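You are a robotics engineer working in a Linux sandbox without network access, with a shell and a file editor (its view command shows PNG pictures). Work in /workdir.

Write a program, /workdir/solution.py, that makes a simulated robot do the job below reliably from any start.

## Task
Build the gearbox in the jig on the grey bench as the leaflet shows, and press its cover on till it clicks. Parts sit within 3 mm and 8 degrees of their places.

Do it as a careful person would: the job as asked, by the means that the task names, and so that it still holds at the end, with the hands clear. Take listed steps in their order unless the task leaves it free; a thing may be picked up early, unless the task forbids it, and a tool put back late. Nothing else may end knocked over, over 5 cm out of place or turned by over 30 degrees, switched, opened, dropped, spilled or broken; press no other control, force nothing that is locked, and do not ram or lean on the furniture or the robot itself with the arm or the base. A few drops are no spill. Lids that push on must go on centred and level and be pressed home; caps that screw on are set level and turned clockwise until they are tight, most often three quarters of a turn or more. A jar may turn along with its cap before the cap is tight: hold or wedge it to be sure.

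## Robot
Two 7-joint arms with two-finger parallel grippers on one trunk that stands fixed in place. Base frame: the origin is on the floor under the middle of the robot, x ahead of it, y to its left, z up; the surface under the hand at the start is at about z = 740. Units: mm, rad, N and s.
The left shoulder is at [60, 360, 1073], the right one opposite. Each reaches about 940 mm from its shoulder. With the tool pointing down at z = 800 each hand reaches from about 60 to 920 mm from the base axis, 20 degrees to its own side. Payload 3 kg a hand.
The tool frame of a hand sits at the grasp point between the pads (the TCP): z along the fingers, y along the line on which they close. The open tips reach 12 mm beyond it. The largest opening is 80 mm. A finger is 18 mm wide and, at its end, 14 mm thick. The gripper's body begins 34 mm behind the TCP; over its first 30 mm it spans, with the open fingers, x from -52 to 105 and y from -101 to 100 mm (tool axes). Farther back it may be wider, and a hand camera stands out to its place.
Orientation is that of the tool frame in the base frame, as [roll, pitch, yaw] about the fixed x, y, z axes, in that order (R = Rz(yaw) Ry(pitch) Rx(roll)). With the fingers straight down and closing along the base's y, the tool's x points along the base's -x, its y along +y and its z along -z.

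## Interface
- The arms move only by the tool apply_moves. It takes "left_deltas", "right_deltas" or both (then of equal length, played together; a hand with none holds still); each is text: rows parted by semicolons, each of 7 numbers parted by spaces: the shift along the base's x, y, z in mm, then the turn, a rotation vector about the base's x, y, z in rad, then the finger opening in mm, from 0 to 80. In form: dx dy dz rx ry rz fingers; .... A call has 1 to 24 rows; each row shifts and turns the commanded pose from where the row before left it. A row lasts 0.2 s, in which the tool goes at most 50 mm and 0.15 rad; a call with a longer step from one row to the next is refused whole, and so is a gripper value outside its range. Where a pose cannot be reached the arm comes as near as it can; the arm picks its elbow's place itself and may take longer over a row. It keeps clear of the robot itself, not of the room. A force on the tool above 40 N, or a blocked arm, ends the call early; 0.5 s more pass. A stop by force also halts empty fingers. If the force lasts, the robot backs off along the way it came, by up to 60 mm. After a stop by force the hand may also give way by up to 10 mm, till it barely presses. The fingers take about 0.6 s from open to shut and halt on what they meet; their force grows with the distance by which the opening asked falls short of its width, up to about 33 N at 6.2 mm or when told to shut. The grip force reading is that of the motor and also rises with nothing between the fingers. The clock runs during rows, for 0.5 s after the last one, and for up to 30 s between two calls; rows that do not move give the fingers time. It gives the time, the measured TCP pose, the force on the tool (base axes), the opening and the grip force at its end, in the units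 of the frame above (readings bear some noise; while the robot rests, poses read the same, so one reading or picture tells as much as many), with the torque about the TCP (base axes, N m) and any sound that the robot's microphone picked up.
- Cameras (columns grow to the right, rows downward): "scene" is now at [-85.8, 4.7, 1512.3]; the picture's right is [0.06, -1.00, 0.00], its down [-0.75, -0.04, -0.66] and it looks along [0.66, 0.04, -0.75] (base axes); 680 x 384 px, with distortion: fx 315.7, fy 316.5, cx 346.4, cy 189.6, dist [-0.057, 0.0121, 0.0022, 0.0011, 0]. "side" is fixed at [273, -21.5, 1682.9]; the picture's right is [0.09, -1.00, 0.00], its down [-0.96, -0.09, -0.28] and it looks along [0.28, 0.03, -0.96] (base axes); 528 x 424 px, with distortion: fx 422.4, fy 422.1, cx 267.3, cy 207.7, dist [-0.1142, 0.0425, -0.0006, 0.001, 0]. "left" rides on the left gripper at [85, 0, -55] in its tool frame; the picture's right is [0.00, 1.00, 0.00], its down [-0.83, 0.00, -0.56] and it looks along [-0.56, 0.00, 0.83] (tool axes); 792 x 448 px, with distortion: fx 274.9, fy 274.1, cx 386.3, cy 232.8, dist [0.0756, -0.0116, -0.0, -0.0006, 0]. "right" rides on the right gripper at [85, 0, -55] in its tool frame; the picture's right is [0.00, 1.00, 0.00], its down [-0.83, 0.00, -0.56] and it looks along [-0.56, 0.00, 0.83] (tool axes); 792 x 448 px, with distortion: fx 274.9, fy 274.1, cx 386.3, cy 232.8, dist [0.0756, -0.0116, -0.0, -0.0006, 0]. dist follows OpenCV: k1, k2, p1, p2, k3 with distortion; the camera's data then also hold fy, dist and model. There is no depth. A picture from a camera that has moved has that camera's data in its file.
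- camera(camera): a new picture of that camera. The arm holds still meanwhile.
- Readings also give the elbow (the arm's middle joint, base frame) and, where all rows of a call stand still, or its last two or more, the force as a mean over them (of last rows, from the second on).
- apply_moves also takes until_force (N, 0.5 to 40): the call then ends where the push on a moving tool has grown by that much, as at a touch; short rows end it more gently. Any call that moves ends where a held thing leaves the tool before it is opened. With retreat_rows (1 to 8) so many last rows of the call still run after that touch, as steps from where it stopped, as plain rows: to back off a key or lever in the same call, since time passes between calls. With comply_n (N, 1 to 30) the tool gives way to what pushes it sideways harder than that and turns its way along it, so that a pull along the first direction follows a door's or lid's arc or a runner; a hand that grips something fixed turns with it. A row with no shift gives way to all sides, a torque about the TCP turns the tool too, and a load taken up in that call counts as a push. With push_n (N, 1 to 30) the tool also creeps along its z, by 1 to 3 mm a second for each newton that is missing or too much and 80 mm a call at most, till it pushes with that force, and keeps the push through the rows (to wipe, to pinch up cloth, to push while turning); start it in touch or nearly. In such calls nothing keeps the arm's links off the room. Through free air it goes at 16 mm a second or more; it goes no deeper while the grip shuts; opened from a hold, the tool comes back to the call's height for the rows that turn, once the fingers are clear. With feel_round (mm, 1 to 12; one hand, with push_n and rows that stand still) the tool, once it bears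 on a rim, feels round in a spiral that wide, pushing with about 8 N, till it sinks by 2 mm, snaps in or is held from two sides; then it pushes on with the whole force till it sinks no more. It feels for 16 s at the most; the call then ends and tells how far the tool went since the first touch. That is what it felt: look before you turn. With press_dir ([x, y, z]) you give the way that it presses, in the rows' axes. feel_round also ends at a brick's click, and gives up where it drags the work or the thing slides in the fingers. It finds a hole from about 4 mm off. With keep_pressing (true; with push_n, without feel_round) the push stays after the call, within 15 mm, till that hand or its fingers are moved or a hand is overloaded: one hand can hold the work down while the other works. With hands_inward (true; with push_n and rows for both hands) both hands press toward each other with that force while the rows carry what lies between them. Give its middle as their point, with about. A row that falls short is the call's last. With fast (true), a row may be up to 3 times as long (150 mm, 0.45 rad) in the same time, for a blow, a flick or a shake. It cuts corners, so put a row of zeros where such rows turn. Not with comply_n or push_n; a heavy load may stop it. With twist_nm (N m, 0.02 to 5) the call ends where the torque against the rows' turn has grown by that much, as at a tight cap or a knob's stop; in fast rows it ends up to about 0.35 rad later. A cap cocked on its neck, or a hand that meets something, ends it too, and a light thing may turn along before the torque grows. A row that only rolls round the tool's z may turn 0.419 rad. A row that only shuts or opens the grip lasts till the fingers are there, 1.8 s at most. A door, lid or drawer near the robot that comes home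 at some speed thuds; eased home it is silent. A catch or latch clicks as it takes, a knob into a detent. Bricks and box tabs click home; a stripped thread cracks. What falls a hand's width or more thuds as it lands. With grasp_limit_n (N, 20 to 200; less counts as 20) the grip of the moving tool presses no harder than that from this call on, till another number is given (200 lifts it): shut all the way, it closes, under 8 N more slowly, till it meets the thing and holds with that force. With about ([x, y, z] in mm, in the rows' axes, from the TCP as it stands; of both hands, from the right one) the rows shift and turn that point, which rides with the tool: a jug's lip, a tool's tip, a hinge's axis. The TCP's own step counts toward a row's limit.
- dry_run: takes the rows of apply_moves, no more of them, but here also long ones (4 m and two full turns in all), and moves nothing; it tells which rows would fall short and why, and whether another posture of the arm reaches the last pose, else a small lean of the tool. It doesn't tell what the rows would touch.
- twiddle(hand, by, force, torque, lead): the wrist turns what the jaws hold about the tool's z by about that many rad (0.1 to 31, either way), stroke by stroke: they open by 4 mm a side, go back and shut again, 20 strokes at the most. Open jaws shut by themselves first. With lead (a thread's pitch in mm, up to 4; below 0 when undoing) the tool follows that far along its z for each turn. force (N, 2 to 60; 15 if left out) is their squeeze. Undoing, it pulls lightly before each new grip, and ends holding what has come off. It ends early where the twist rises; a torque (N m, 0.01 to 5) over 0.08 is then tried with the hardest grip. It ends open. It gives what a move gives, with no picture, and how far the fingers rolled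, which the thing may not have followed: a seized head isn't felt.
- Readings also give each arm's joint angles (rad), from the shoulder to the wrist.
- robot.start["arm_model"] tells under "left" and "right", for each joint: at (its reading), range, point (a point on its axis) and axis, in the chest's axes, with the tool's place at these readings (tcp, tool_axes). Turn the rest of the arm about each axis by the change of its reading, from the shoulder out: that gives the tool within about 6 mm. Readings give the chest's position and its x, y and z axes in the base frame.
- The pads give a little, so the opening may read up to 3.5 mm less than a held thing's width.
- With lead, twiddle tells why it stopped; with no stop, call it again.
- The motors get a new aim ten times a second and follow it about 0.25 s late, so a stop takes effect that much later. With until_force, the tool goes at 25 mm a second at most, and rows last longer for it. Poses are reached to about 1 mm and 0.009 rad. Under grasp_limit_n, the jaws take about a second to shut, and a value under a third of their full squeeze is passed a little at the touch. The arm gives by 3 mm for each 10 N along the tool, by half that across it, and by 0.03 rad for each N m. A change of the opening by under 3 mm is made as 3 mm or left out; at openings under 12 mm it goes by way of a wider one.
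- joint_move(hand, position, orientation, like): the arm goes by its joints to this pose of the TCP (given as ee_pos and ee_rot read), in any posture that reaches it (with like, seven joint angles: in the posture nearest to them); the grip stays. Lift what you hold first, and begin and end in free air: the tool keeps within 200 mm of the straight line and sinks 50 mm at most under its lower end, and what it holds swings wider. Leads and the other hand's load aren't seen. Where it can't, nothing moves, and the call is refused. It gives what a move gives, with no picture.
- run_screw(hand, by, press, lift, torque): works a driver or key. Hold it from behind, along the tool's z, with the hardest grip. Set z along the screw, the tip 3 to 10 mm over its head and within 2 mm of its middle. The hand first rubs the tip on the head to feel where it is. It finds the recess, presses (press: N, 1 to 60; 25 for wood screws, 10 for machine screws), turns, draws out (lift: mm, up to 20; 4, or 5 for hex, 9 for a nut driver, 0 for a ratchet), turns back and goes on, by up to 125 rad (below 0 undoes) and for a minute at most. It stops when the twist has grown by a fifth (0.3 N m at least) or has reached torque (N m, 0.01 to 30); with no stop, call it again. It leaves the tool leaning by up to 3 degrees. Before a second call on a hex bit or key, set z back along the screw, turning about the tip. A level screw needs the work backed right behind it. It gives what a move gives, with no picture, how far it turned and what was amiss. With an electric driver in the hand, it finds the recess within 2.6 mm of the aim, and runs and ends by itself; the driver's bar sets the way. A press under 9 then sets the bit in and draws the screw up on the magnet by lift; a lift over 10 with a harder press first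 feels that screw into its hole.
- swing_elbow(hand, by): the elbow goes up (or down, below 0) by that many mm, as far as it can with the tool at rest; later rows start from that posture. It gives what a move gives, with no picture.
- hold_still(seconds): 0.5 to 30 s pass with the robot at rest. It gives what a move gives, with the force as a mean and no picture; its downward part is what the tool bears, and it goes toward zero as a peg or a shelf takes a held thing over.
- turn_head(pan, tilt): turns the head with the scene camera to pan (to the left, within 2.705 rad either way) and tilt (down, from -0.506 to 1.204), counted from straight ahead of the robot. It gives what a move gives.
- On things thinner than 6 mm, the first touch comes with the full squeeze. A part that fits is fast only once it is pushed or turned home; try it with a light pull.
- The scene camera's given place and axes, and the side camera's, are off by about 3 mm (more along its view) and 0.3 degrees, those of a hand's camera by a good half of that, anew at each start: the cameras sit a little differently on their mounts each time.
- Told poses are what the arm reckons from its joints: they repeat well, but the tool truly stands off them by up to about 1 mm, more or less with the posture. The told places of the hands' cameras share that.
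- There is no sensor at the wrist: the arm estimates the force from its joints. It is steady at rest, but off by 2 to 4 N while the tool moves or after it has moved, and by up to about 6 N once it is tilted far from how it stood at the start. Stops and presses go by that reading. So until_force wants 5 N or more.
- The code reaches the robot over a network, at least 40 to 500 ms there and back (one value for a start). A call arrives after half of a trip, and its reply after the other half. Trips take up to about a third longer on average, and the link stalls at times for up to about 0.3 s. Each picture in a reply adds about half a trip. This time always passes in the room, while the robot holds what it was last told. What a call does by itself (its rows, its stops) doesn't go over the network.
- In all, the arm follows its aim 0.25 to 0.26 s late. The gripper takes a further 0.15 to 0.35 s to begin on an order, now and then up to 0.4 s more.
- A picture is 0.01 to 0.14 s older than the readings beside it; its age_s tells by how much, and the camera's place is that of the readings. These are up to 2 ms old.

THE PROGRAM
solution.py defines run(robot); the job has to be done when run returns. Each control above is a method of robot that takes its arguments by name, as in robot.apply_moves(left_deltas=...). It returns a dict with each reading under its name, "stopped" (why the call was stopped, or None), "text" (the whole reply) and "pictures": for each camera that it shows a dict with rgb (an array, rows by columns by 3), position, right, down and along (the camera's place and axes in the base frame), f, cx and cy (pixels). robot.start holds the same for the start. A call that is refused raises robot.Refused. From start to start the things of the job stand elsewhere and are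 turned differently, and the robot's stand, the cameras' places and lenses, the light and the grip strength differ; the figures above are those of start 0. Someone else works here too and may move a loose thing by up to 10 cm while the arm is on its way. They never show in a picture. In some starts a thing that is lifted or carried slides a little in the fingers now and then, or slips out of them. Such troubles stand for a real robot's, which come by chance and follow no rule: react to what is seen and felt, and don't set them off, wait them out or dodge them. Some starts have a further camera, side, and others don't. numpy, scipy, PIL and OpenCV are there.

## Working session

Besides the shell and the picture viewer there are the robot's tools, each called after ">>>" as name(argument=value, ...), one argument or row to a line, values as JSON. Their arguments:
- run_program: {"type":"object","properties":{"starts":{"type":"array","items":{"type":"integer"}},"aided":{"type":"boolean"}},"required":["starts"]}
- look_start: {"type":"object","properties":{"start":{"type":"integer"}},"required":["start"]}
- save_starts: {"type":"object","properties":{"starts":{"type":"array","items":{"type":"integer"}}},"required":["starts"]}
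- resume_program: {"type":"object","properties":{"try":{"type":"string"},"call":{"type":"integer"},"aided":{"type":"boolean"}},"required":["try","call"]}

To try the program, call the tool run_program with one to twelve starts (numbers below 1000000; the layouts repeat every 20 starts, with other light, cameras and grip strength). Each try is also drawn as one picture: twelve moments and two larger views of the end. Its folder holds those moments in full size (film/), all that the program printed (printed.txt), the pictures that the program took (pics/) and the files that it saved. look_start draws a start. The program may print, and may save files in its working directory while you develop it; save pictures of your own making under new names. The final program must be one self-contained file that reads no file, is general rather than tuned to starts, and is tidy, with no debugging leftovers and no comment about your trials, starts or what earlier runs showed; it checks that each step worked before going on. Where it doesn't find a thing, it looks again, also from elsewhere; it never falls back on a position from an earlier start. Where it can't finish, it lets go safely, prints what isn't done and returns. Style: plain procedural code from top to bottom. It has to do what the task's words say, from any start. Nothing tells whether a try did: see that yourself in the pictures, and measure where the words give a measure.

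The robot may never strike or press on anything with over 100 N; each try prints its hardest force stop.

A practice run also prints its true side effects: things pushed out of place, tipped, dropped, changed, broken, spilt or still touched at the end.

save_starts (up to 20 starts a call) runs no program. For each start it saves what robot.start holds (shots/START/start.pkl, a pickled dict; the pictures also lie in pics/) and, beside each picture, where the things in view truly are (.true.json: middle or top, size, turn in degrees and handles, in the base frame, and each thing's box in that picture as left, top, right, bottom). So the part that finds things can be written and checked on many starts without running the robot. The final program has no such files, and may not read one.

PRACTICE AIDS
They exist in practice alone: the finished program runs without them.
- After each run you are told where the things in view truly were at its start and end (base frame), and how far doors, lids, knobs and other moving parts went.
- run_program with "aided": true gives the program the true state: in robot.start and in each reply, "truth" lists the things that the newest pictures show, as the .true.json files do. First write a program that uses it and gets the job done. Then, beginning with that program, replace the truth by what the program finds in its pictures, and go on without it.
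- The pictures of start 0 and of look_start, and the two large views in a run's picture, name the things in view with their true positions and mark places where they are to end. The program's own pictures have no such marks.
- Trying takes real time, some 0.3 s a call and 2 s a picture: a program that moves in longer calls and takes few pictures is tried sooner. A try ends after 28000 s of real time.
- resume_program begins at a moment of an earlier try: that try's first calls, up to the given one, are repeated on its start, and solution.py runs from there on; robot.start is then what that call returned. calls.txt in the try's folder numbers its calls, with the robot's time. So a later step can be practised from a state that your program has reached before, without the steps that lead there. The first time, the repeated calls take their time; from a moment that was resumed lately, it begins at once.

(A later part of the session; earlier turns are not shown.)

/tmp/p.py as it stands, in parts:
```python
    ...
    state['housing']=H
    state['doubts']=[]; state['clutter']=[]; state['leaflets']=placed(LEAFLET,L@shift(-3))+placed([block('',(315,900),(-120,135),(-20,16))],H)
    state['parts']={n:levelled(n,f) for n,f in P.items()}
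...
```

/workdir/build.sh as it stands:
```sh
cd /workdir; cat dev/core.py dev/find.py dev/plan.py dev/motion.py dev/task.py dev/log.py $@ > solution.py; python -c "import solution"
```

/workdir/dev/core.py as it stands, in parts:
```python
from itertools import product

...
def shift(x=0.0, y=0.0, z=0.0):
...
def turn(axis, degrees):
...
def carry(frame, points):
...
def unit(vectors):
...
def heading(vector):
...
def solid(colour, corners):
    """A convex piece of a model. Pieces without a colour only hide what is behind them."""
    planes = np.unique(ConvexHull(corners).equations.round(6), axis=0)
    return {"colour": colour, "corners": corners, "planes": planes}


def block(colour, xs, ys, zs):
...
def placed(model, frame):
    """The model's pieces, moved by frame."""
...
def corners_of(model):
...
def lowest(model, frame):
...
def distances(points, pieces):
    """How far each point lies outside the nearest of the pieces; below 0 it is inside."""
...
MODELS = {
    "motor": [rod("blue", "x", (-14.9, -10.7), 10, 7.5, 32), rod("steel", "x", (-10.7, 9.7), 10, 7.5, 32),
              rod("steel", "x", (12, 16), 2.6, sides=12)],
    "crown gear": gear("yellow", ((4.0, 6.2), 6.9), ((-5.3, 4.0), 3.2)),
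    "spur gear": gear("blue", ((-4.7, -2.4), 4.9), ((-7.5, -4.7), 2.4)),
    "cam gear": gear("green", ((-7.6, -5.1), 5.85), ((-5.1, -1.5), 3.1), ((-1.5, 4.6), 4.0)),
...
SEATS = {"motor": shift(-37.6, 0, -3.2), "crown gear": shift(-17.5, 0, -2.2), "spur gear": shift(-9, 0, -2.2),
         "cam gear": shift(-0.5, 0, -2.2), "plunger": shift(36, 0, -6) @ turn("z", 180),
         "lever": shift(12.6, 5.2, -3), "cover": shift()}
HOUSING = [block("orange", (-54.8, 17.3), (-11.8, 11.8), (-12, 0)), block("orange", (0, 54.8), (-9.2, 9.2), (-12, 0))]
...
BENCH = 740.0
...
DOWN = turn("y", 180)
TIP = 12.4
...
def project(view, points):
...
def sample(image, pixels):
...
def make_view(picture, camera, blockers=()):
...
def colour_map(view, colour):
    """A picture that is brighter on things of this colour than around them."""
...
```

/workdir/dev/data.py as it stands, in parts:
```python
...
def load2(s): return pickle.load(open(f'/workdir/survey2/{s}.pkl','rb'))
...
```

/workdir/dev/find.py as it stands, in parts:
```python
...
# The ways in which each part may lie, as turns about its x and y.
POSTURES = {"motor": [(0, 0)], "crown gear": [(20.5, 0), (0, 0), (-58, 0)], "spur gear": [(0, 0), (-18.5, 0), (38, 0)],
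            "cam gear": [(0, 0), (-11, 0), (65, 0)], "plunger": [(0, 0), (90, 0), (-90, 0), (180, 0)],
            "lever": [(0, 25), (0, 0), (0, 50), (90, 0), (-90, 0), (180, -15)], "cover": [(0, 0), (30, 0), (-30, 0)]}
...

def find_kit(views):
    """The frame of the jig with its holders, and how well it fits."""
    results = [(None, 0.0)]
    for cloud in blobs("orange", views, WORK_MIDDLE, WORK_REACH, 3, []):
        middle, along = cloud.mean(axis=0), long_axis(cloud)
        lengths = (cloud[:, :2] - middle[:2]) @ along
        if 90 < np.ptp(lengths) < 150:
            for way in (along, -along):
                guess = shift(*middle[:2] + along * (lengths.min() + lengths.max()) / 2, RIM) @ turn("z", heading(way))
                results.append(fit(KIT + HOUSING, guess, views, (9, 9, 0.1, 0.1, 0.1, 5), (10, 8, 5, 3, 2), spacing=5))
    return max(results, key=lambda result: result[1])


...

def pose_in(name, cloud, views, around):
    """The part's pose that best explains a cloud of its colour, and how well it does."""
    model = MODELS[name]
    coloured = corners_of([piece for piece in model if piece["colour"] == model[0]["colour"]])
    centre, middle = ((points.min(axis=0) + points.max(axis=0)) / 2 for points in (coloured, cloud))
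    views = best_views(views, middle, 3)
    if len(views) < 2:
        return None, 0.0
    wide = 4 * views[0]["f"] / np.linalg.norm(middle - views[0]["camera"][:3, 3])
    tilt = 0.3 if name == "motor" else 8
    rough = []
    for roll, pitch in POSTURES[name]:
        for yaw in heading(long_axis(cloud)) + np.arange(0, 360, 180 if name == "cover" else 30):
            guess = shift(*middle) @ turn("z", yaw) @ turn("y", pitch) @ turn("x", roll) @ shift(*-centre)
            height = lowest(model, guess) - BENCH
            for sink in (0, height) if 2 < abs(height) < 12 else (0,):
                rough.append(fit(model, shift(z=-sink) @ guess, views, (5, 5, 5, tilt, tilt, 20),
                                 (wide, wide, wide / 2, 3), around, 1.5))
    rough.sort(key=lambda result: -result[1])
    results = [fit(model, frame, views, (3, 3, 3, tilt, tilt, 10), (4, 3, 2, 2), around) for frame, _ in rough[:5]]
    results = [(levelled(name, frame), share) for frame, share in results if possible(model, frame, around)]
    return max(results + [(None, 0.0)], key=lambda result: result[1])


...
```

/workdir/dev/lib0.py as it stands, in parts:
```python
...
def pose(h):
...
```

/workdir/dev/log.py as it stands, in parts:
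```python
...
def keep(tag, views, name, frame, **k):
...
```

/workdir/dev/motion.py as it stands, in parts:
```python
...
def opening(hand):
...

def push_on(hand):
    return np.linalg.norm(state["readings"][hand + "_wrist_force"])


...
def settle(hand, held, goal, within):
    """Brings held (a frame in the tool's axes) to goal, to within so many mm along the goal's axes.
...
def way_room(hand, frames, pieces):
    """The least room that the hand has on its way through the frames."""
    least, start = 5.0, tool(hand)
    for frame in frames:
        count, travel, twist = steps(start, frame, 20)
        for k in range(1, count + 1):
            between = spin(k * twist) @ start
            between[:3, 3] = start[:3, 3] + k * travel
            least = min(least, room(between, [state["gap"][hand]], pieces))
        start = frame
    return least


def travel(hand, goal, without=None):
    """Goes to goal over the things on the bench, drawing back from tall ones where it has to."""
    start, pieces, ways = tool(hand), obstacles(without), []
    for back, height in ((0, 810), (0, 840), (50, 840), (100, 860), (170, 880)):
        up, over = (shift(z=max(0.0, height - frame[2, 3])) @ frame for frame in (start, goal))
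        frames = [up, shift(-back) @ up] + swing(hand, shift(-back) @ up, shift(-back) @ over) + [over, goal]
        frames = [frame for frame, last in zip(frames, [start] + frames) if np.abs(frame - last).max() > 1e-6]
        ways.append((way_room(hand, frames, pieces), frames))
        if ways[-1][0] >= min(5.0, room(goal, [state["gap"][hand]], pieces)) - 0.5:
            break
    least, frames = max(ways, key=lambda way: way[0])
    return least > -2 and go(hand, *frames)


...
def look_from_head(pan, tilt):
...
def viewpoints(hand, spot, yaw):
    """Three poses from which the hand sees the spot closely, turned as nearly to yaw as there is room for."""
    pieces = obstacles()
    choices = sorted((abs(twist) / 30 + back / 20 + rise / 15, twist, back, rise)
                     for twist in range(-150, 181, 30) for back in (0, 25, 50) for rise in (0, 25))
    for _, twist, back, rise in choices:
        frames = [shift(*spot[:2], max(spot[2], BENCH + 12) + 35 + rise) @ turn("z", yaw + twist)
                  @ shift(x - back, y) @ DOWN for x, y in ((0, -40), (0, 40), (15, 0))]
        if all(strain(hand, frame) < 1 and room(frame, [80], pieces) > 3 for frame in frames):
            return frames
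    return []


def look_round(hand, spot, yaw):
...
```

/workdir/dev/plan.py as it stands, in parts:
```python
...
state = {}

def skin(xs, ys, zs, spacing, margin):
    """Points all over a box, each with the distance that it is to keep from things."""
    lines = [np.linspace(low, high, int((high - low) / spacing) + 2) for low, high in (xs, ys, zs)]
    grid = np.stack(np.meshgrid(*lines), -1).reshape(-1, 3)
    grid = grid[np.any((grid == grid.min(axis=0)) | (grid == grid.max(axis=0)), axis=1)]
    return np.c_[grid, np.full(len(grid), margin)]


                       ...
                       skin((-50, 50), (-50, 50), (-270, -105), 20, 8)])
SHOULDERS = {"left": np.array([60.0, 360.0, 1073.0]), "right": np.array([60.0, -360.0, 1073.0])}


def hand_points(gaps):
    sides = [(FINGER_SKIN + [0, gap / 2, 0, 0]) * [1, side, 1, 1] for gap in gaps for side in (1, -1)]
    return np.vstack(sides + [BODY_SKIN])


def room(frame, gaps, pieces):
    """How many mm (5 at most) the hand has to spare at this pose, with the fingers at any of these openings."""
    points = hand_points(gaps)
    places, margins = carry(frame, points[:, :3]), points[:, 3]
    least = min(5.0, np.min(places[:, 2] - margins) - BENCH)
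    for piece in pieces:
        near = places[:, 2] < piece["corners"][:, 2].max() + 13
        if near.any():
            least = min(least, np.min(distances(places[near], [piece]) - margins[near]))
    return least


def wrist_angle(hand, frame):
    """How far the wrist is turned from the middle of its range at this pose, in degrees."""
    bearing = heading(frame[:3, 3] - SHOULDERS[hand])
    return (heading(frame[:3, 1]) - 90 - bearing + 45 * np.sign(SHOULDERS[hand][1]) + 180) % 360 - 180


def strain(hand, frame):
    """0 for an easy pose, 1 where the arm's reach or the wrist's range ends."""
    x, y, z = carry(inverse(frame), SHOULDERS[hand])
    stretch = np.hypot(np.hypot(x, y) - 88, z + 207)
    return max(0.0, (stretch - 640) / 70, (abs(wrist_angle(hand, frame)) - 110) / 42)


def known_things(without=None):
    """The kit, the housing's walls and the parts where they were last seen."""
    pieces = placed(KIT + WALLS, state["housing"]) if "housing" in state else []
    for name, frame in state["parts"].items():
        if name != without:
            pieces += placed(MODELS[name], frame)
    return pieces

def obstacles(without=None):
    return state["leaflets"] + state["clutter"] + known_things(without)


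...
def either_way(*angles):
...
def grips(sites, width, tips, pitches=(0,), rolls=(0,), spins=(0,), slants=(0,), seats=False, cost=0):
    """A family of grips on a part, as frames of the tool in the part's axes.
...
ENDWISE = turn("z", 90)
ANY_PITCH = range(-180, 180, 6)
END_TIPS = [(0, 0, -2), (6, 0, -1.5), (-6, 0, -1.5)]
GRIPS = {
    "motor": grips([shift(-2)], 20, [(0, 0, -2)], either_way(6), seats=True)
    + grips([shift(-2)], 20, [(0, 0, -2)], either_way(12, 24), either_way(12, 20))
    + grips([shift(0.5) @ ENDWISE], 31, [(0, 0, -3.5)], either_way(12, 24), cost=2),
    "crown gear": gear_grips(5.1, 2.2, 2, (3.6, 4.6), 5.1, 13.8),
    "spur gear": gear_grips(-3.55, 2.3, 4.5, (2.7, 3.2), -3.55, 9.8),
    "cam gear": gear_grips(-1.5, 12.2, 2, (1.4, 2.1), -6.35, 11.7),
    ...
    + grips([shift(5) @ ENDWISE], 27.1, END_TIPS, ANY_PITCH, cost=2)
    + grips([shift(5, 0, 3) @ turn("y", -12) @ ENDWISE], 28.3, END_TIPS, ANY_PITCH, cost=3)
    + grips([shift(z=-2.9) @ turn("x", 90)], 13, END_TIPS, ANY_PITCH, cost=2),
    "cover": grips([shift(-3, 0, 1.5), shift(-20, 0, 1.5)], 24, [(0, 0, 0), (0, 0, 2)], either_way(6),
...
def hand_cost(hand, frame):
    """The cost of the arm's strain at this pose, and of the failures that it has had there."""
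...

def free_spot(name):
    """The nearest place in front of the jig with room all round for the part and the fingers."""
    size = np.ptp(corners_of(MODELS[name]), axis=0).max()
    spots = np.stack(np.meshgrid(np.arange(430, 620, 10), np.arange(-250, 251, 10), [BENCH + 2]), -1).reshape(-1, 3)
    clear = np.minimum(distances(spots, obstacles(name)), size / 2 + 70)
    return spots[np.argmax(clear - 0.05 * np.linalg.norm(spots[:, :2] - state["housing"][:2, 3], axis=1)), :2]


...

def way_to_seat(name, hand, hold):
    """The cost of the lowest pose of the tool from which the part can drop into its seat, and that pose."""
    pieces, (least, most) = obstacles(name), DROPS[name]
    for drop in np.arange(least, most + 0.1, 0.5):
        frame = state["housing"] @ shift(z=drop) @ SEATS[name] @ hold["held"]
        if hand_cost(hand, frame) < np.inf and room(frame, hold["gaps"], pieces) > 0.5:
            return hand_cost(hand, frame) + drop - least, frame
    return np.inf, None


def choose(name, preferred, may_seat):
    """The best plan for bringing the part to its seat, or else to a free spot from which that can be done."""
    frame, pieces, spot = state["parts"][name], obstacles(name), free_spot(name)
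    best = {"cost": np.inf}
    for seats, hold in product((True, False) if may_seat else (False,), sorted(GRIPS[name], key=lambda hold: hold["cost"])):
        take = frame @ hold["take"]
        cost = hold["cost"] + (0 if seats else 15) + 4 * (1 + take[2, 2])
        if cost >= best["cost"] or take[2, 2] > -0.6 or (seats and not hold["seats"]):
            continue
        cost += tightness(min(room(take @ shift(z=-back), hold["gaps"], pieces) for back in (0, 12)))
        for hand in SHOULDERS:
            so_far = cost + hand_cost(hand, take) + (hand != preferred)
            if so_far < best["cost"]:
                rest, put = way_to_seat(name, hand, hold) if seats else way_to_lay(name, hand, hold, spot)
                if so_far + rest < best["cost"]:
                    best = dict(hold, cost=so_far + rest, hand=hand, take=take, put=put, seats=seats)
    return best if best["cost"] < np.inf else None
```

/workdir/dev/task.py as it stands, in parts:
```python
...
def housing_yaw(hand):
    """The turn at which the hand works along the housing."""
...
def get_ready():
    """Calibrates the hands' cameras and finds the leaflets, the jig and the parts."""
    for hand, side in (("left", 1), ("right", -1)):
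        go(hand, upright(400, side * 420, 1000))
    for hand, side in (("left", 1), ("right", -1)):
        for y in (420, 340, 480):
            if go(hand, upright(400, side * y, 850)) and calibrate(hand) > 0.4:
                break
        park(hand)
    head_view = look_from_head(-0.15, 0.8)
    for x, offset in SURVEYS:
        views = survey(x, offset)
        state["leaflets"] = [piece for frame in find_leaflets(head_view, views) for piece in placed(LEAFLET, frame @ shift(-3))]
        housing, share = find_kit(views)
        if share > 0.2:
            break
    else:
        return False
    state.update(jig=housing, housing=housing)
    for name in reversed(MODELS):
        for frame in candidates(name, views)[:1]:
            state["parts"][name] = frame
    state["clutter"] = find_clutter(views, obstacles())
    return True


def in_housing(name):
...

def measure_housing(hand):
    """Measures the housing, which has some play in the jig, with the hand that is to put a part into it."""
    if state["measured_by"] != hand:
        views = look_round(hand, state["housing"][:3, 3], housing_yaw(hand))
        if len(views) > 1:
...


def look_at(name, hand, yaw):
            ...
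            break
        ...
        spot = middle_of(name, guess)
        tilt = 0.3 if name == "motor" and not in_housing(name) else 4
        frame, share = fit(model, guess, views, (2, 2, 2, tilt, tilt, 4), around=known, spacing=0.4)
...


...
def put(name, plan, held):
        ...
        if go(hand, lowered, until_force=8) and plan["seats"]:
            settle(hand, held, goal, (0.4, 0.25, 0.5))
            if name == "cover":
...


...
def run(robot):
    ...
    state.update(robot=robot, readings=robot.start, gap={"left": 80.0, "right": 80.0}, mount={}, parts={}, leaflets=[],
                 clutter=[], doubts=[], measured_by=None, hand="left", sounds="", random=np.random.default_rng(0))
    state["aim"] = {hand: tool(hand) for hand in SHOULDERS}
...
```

View /tmp/a.png

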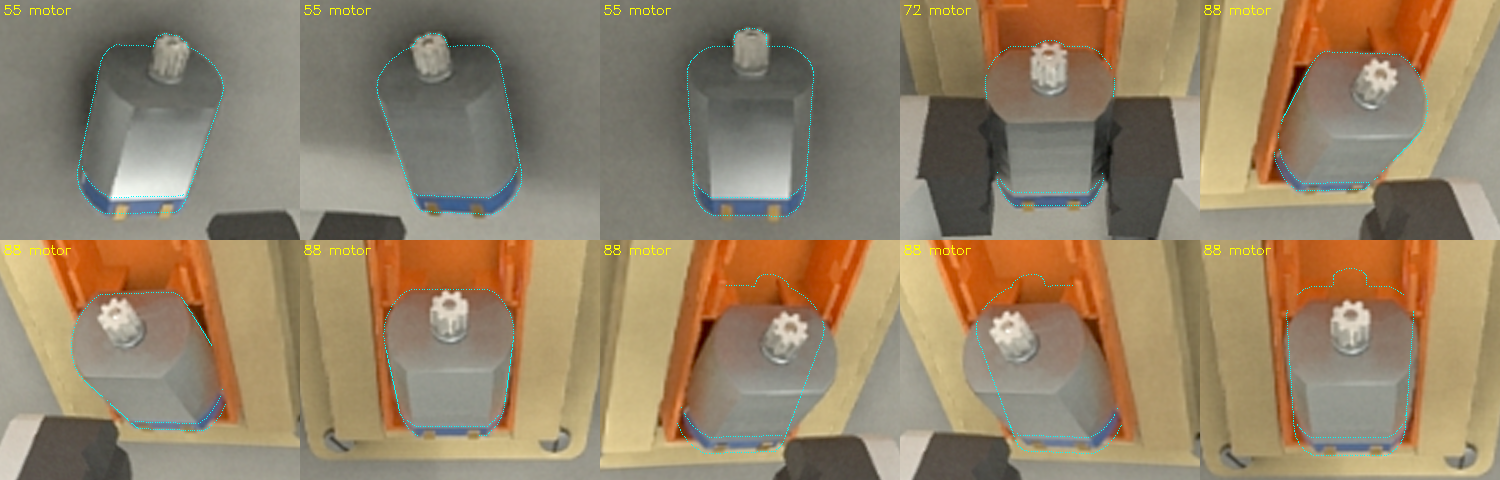

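```bash
cd /workdir; cp -r dev dev_026; python - <<'EOF'
import re
def sub(path, old, new, count=1):
    s = open(path).read()
    assert old in s, (path, old[:60])
    open(path, 'w').write(s.replace(old, new, count))
def between(path, start, end, new):
    s = open(path).read()
    i = s.index(start); j = s.index(end, i)
    open(path, 'w').write(s[:i] + new + s[j:])

sub('dev/core.py', '''    planes = np.unique(ConvexHull(corners).equations.round(6), axis=0)
    return {"colour": colour, "corners": corners, "planes": planes}''', '''    hull = ConvexHull(corners)
    return {"colour": colour, "corners": corners[np.sort(hull.vertices)], "planes": np.unique(hull.equations.round(6), axis=0)}''')

between('dev/plan.py', 'def skin(', 'def wrist_angle', '''SHOULDERS = {"left": np.array([60.0, 360.0, 1073.0]), "right": np.array([60.0, -360.0, 1073.0])}

# Boxes round the gripper's body, its camera and the wrist in the tool's axes, each with the distance that it is to keep.
BODY = [((-31, 31), (-70, 70), (-105, -34), 5), ((-22, 22), (-101, 101), (-105, -34), 5),
        ((-53, -28), (-18, 18), (-78, -42), 5), ((31, 110), (-22, 22), (-80, -45), 5),
        ((-50, 50), (-50, 50), (-270, -105), 8)]


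@lru_cache
def hand_boxes(narrow, wide):
    """Middles, half sizes and margins of the hand's boxes, the fingers' first, as they sweep between two openings."""
    finger = [((-9.2, 9.2), (narrow / 2, wide / 2 + 14), (-6, TIP), 0),
              ((-11, 11), (narrow / 2 + 4, wide / 2 + 28), (-34, -6), 1.5)]
    boxes = [(xs, side * np.array(ys), zs, margin) for xs, ys, zs, margin in finger for side in (1, -1)] + BODY
    spans = np.array([box[:3] for box in boxes], float)
    return spans.mean(axis=2), np.ptp(spans, axis=2) / 2, np.array([box[3] for box in boxes])


def bottoms(frame, gaps):
    """How low each of the hand's boxes reaches, with its margin."""
    middles, halves, margins = hand_boxes(*gaps)
    return carry(frame, middles)[:, 2] - halves @ np.abs(frame[2, :3]) - margins


def room(frame, gaps, pieces):
    """How many mm (5 at most) the hand has to spare at this pose, with the fingers anywhere between two openings."""
    middles, halves, margins = hand_boxes(*gaps)
    least, bottom = 5.0, bottoms(frame, gaps).min()
    for piece in state["bench"] + pieces:
        if piece["corners"][:, 2].max() + least > bottom:
            corners, normals = (piece["corners"] - frame[:3, 3]) @ frame[:3, :3], piece["planes"][:, :3] @ frame[:3, :3]
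            if np.min(gaps_along(np.eye(3), corners, middles, halves) - margins) < least:
                axes = np.vstack([np.eye(3), normals, *np.cross(np.eye(3)[:, None], normals)])
                axes = unit(axes[np.linalg.norm(axes, axis=1) > 0.01])
                least = min(least, np.min(gaps_along(axes, corners, middles, halves) - margins))
    return least


def gaps_along(axes, corners, middles, halves):
    """For each box, the widest gap between it and the corners along any of the axes."""
    spans, centres, radii = corners @ axes.T, middles @ axes.T, halves @ np.abs(axes).T
    return (np.maximum(spans.min(axis=0) - centres, centres - spans.max(axis=0)) - radii).max(axis=1)


def bench_from(edge):
    return [block("", (edge, 2000), (-2000, 2000), (0, BENCH))]


''')
sub('dev/core.py', 'from itertools import product', 'from functools import lru_cache\nfrom itertools import product')
sub('dev/plan.py', '''    return state["leaflets"] + state["clutter"] + known_things(without)''',
'''    housing = placed(HOUSING, state["housing"]) if "housing" in state else []
    return state["leaflets"] + state["clutter"] + housing + known_things(without)''')
between('dev/plan.py', 'def free_spot(', 'def way_to_seat', '''def free_spots(name):
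    """Two places with room all round for the part and the fingers: one near the jig, one by the bench's front edge."""
    size, pieces, spots = np.ptp(corners_of(MODELS[name]), axis=0).max(), obstacles(name), []
    edge = corners_of(state["bench"])[:, 0].min()
    for xs in (np.arange(edge + 130, 620, 10), [edge + 65]):
        grid = np.stack(np.meshgrid(xs, np.arange(-250, 251, 10), [BENCH + 2]), -1).reshape(-1, 3)
        clear = np.minimum(distances(grid, pieces), size / 2 + 70)
        spots.append(grid[np.argmax(clear - 0.05 * np.linalg.norm(grid - state["housing"][:3, 3], axis=1)), :2])
    return spots


@lru_cache
def rests(name):
    """The poses in which the part may be let go over the bench, each with its cost and the greatest fall (mm)."""
    rolls = either_way(4, 8, 16, 24)
    ways = [(roll, 25, abs(roll) / 2, 2) for roll in either_way(3, 6)] if name == "lever" else [
        (roll, 0, abs(roll) / 2, 25) for roll in rolls]
    if name in ("lever", "plunger"):
        ways += [(side + roll, 0, 30 + abs(roll) / 2, 25) for side in (90, -90) for roll in rolls]
    frames = [(turn("y", pitch) @ turn("x", roll), cost, fall) for roll, pitch, cost, fall in ways]
    return [(shift(z=BENCH + 0.6 - lowest(MODELS[name], frame)) @ frame, cost, fall) for frame, cost, fall in frames]


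def way_to_lay(name, hand, hold, spots, budget):
    """The cost of the best pose of the tool from which the part comes to lie free and well turned, and that pose.

    At the spot by the bench's edge only the fingers are over the bench, so the hand can lean further.
    """
    pieces, best = obstacles(name), (budget, None)
    seat_yaw = heading((state["housing"] @ SEATS[name])[:3, 0])
    for (spot, boxes, extra), (rest, cost, most) in product(zip(spots, (None, 4), (0, 8)), rests(name)):
        fall = max(0.0, BENCH + 0.5 - bottoms(rest @ hold["held"], hold["gaps"])[:boxes].min())
        for yaw in either_way(30, 60, 90, 120, 150) + [180]:
            total = cost + extra + fall / 3 + abs(yaw) / 45
            if fall > most or total >= best[0]:
                break
            frame = shift(*spot, fall) @ turn("z", seat_yaw + yaw) @ rest @ hold["held"]
            total += hand_cost(hand, frame)
            if total < best[0] and room(frame, hold["gaps"], pieces) > 0.4:
                best = total, frame
    return best


''')
sub('dev/plan.py', 'obstacles(name), free_spot(name)', 'obstacles(name), free_spots(name)')
sub('dev/plan.py', 'frame, pieces, spot = state', 'frame, pieces, spots = state')
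sub('dev/plan.py', '''                rest, put = way_to_seat(name, hand, hold) if seats else way_to_lay(name, hand, hold, spot)
                if so_far + rest < best["cost"]:''', '''                rest, put = (way_to_seat(name, hand, hold) if seats
                             else way_to_lay(name, hand, hold, spots, best["cost"] - so_far))
                if put is not None and so_far + rest < best["cost"]:''')
s = open('dev/motion.py').read()
s = s.replace('room(between, [state["gap"][hand]], pieces)', 'room(between, gaps_of(hand), pieces)').replace('room(goal, [state["gap"][hand]], pieces)', 'room(goal, gaps_of(hand), pieces)')
s = s.replace('def push_on(hand):', '''def gaps_of(hand):
    return (round(opening(hand)),) * 2


def push_on(hand):''')
open('dev/motion.py', 'w').write(s)
between('dev/motion.py', '''        frames = [shift(*spot[:2], max''', '''    return []''', '''        place = shift(*spot[:2], max(spot[2], BENCH + 12) + 35 + rise) @ turn("z", yaw + twist)
        frames = [place @ shift(x - back, y) @ DOWN for x, y in ((0, -40), (0, 40), (15, 0), (40, 0), (65, 0))]
        usable = list(takewhile(lambda frame: strain(hand, frame) < 1 and room(frame, (80, 80), pieces) > 3, frames))
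        if len(usable) > 2:
            return usable[:2] + usable[-1:]
''')
sub('dev/core.py', 'from itertools import product', 'from itertools import product, takewhile')
sub('dev/find.py', 'def find_kit(views):', '''def find_bench_edge(head_view):
    """The x of the bench's front edge: the first place, coming from the jig, where the picture turns dark."""
    xs = np.arange(470, 100, -2)
    grid = np.stack(np.meshgrid(xs, np.arange(-150, 151, 10), [BENCH]), -1)[:, :, 0]
    light = np.median(sample(colour_map(head_view, "white"), project(head_view, grid)), axis=0)
    return xs[np.argmax(np.r_[light[:-1] < 0.7 * np.median(light[:20]), True])]


def find_kit(views):''')
sub('dev/task.py', '''    head_view = look_from_head(-0.15, 0.8)
''', '''    head_view = look_from_head(-0.15, 0.8)
    state["bench"] = bench_from(find_bench_edge(head_view))
''')
sub('dev/task.py', 'clutter=[], doubts=[],', 'bench=bench_from(100), clutter=[], doubts=[],')
EOF
cat > /tmp/e.py <<'EOF'
import sys; sys.path.insert(0,'/workdir/dev')
from data import *
exec(open('/workdir/dev/find.py').read())
for s in range(20):
    V,T,S,C=load2(s)
    if isinstance(S,dict) and 'maps' not in S:
        cam=np.eye(4); cam[:3,:3]=np.array([S['right'],S['down'],S['along']]).T; cam[:3,3]=S['position']; S=make_view(S,cam)
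    print(s, find_bench_edge(S), T['open housing']['centre'], T['open housing']['yaw'])
EOF
python /tmp/e.py
```

```text
0 250 [615.0, -20.0, 754.0] -90.0
1 296 [665.0, -20.0, 754.0] -90.0
2 298 [665.0, 30.0, 754.0] -90.0
3 350 [715.0, -120.0, 754.0] -90.0
4 298 [665.0, 30.0, 754.0] -90.0
5 244 [615.0, -20.0, 754.0] -90.0
6 246 [615.0, -20.0, 754.0] -90.0
7 248 [615.0, -120.0, 754.0] -90.0
8 246 [615.0, -20.0, 754.0] -90.0
9 242 [615.0, 30.0, 754.0] -90.0
10 346 [715.0, 80.0, 754.0] -90.0
11 290 [665.0, 30.0, 754.0] -90.0
12 348 [715.0, 30.0, 754.0] -90.0
13 244 [615.0, -20.0, 754.0] -90.0
14 248 [615.0, -20.0, 754.0] -90.0
15 240 [615.0, -20.0, 754.0] -90.0
16 346 [715.0, -20.0, 754.0] -90.0
17 248 [615.0, -120.0, 754.0] -90.0
18 292 [665.0, -20.0, 754.0] -90.0
19 244 [615.0, -20.0, 754.0] -90.0
```

```bash
cd /workdir; cat > /tmp/ed.py <<'EOF'
def sub(path, old, new, count=1):
    path = '/workdir/dev/' + path
    s = open(path).read()
    assert old in s, (path, old[:60])
    open(path, 'w').write(s.replace(old, new, count))
def between(path, start, end, new):
    path = '/workdir/dev/' + path
    s = open(path).read()
    i = s.index(start); j = s.index(end, i)
    open(path, 'w').write(s[:i] + new + s[j:])
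EOF
cd /tmp; python - <<'EOF'
from ed import *
between('plan.py', '    "motor": grips(', '    "crown gear": gear_grips', '''    "motor": grips([shift(-2)], 20, [(0, 0, -2)], either_way(6), seats=True)
    + grips([shift(-2), shift(3), shift(-7)], 20, [(0, 0, -2), (0, 0, -0.7)], either_way(6, 12), seats=True, cost=2)
    + grips([shift(-2), shift(3), shift(-7)], 20, [(0, 0, -2), (0, 0, -0.7)], either_way(12, 24), either_way(12, 20))
    + grips([shift(0.5) @ ENDWISE], 31, [(0, 0, -3.5)], either_way(12, 24), cost=6),
''')
sub('plan.py', '''    + grips([shift(5, 0, 3) @ turn("y", -12) @ ENDWISE], 28.3, END_TIPS, ANY_PITCH, cost=3)
''', '''    + grips([shift(5.05, 0, 3.07) @ turn("y", -22) @ ENDWISE], 28.7, [(side * 6.5, 0, -1.5) for side in (1, -1)],
            range(-180, 180, 3), cost=3)
''')
sub('find.py', '"motor": [(0, 0)], "crown gear"', '"motor": [(0, 0), (0, 22), (0, -22)], "crown gear"')
sub('find.py', '''    tilt = 0.3 if name == "motor" else 8
    rough = []
    for roll, pitch in POSTURES[name]:''', '''    tilt = 0.3 if lies_flat(name, middle, around) else 8
    rough = []
    for roll, pitch in POSTURES[name][:1 if tilt < 1 else None]:''')
sub('find.py', 'def pose_in(', '''def lies_flat(name, middle, around):
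    """The motor, whose grey outline tells little on the bench, can only lie flat where nothing props it up."""
    return name == "motor" and distances(middle, around) > 17


def pose_in(''')
sub('task.py', 'tilt = 0.3 if name == "motor" and not in_housing(name) else 4', 'tilt = 0.3 if lies_flat(name, spot, known) else 4')
sub('task.py', '''def measure_housing(hand):
    """Measures the housing, which has some play in the jig, with the hand that is to put a part into it."""
    if state["measured_by"] != hand:
        views = look_round(hand, state["housing"][:3, 3], housing_yaw(hand))''', '''def measure_housing(name, hand):
    """Measures the housing, which has some play in the jig, with the hand that is to put the part into it."""
    if state["measured_by"] != hand:
        views = look_round(hand, (state["housing"] @ SEATS[name])[:3, 3], housing_yaw(hand))''')
sub('task.py', '                measure_housing(hand)', '                measure_housing(name, hand)')
sub('task.py', 'settle(hand, held, goal, (0.4, 0.25, 0.5))', 'settle(hand, held, goal, (0.25, 0.4, 0.5) if name == "motor" else (0.4, 0.25, 0.5))')
EOF
sed -i "s/state\['doubts'\]=\[\];/state['bench']=bench_from(H[0,3]-368); state['doubts']=[];/" /tmp/p.py
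cd /workdir; sh build.sh; export OMP_NUM_THREADS=1; (python /tmp/p.py 0 1 2 3 4 5 6 7 8 9 > /tmp/o1 2>&1 &  python /tmp/p.py 10 11 12 13 14 15 16 17 18 19 > /tmp/o2 2>&1; wait); cat /tmp/o1 /tmp/o2
```

```text
0 0.7 
1 1.8 
    motor: RELAY 19.5 left w(20, 26) take yaw -92 tilt 0/11 room 1.3 strain 0.00 put [545. -13. 760.] yaw -89 tilt 0/12
    cam gear: seat 10.1 left w(12.2, 18.2) take yaw -90 tilt 0/0 room -0.1 strain 0.00 put [664. -22. 776.] yaw -89 tilt 0/0
    lever: RELAY 17.7 right w(6.4, 12.4) take yaw 59 tilt 24/0 room 4.4 strain 0.00 put [553. -24. 760.] yaw -29 tilt 24/0
2 0.9 
    cam gear: seat 9.0 left w(12.2, 18.2) take yaw -90 tilt 0/0 room -0.0 strain 0.00 put [664.  28. 776.] yaw -89 tilt 0/0
3 1.0 
    cam gear: seat 13.9 right w(12.2, 18.2) take yaw 88 tilt 0/0 room -0.5 strain 0.00 put [ 714. -122.  776.] yaw -270 tilt 0/0
4 1.9 
    crown gear: RELAY 18.0 left w(13.8, 19.8) take yaw -193 tilt 2/0 room 4.4 strain 0.00 put [556.  30. 757.] yaw 0 tilt 24/0
    cover: RELAY 25.7 right w(72.1, 78.1) take yaw 0 tilt -6/0 room 1.2 strain 0.12 put [491.  49. 759.] yaw 0 tilt -27/0
5 5.3 
    cam gear: seat 15.9 left w(12.2, 18.2) take yaw -90 tilt 0/0 room -0.7 strain 0.00 put [614. -22. 776.] yaw -89 tilt 0/0
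    lever: RELAY 32.5 right w(28.7, 34.7) take yaw -206 tilt 2/-2 room -0.9 strain 0.00 put [493. -26. 763.] yaw -180 tilt 50/-3
6 4.9 
    motor: RELAY 17.4 right w(20, 26) take yaw -257 tilt 0/0 room 5.0 strain 0.00 put [500. -22. 758.] yaw -29 tilt 0/0
    lever: RELAY 50.5 left w(13, 19) take yaw -146 tilt 2/1 room 0.8 strain 0.00 put [494. -14. 755.] yaw -89 tilt 0/0
    cover: RELAY 20.0 right w(72.1, 78.1) take yaw 2 tilt -8/0 room 2.2 strain 0.00 put [445.  -1. 756.] yaw 0 tilt -9/0
7 0.5 
8 0.9 
    cover: RELAY 20.0 right w(72.1, 78.1) take yaw 0 tilt 8/0 room 2.1 strain 0.00 put [409.  -1. 756.] yaw 0 tilt 8/0
9 1.1 
    cam gear: seat 13.0 left w(12.2, 18.2) take yaw -90 tilt 0/0 room -0.4 strain 0.00 put [614.  28. 776.] yaw -89 tilt 0/0
    cover: RELAY 20.4 right w(72.1, 78.1) take yaw -184 tilt 27/0 room 3.0 strain 0.00 put [441.  49. 759.] yaw -180 tilt 26/0
10 2.2 
    crown gear: RELAY 19.2 left w(13.8, 19.8) take yaw -143 tilt 20/0 room 2.5 strain 0.00 put [607.  86. 756.] yaw 30 tilt 41/0
    lever: RELAY 19.0 right w(28.7, 34.7) take yaw -3 tilt 1/-3 room 3.6 strain 0.00 put [604.  74. 762.] yaw -180 tilt 0/-2
11 1.2 
    lever: seat 12.5 left w(6.4, 12.4) take yaw 3 tilt 13/-9 room 3.6 strain 0.73 put [670.  18. 775.] yaw -89 tilt -12/0
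12 1.3 
    cam gear: seat 13.1 left w(12.2, 18.2) take yaw -90 tilt 0/0 room -0.4 strain 0.00 put [714.  28. 776.] yaw -89 tilt 0/0
    lever: RELAY 18.0 right w(6.4, 12.4) take yaw -194 tilt -1/0 room 5.0 strain 0.00 put [597.  28. 762.] yaw -270 tilt -1/0
    cover: RELAY 20.2 right w(72.1, 78.1) take yaw 0 tilt -19/0 room 3.1 strain 0.00 put [543.  49. 758.] yaw 0 tilt -18/0
13 1.3 
    motor: seat 9.2 right w(20, 26) take yaw -47 tilt 0/0 room 5.0 strain 0.85 put [615.  20. 773.] yaw -270 tilt 0/0
    crown gear: RELAY 18.0 right w(13.8, 19.8) take yaw -15 tilt 3/0 room 3.7 strain 0.00 put [505. -20. 757.] yaw -180 tilt -18/0
    lever: seat 12.0 left w(6.4, 12.4) take yaw 39 tilt 19/-7 room 2.7 strain 0.79 put [620. -33. 774.] yaw -89 tilt -6/0
14 0.6 
15 0.8 
    cam gear: seat 12.8 left w(12.2, 18.2) take yaw -90 tilt 0/0 room -0.4 strain 0.00 put [614. -22. 776.] yaw -89 tilt 0/0
16 3.0 
    crown gear: RELAY 18.0 left w(13.8, 19.8) take yaw -125 tilt -4/0 room 3.3 strain 0.01 put [605. -20. 757.] yaw 0 tilt 17/0
    spur gear: seat 11.2 left w(2.3, 8.3) take yaw -90 tilt 0/0 room -0.0 strain 0.00 put [711. -16. 777.] yaw -89 tilt 0/0
    cam gear: RELAY 19.9 left w(11.7, 17.7) take yaw 0 tilt 0/0 room 1.0 strain 0.00 put [591. -20. 757.] yaw 0 tilt 0/0
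    lever: seat 9.6 left w(6.4, 12.4) take yaw -137 tilt 14/7 room 2.2 strain 0.29 put [720. -32. 775.] yaw -89 tilt -12/0
17 2.5 
    motor: RELAY 17.3 right w(20, 26) take yaw 70 tilt 0/0 room 5.0 strain 0.00 put [ 465. -109.  758.] yaw -29 tilt 0/0
    crown gear: seat 16.3 right w(2.2, 8.2) take yaw -77 tilt -22/-3 room 4.6 strain 0.95 put [ 620. -104.  778.] yaw -270 tilt 0/0
    cam gear: seat 9.7 right w(12.2, 18.2) take yaw 89 tilt 0/0 room -0.1 strain 0.00 put [ 614. -122.  776.] yaw -270 tilt 0/0
    lever: seat 11.4 left w(6.4, 12.4) take yaw 48 tilt 18/0 room 5.0 strain 0.89 put [ 620. -133.  774.] yaw -89 tilt -6/0
    cover: RELAY 20.2 right w(72.1, 78.1) take yaw -12 tilt 17/0 room 2.1 strain 0.00 put [ 411. -101.  758.] yaw 0 tilt 17/0
18 1.6 
    cam gear: seat 12.0 left w(12.2, 18.2) take yaw -90 tilt 0/0 room -0.3 strain 0.00 put [664. -22. 776.] yaw -89 tilt 0/0
    lever: seat 11.6 right w(6.4, 12.4) take yaw -75 tilt -25/0 room 4.0 strain 0.96 put [670. -35. 773.] yaw -270 tilt 0/0
    cover: RELAY 20.4 right w(72.1, 78.1) take yaw -4 tilt -27/0 room 2.1 strain 0.00 put [491.  -1. 759.] yaw 0 tilt -27/0
19 1.9 
    motor: RELAY 22.0 right w(31, 37) take yaw 15 tilt 0/0 room 3.0 strain 0.00 put [497. -20. 757.] yaw 0 tilt 0/0
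    cover: RELAY 28.1 right w(72.1, 78.1) take yaw -3 tilt -14/0 room 3.0 strain 0.00 put [441.  -1. 760.] yaw 0 tilt -29/0
```

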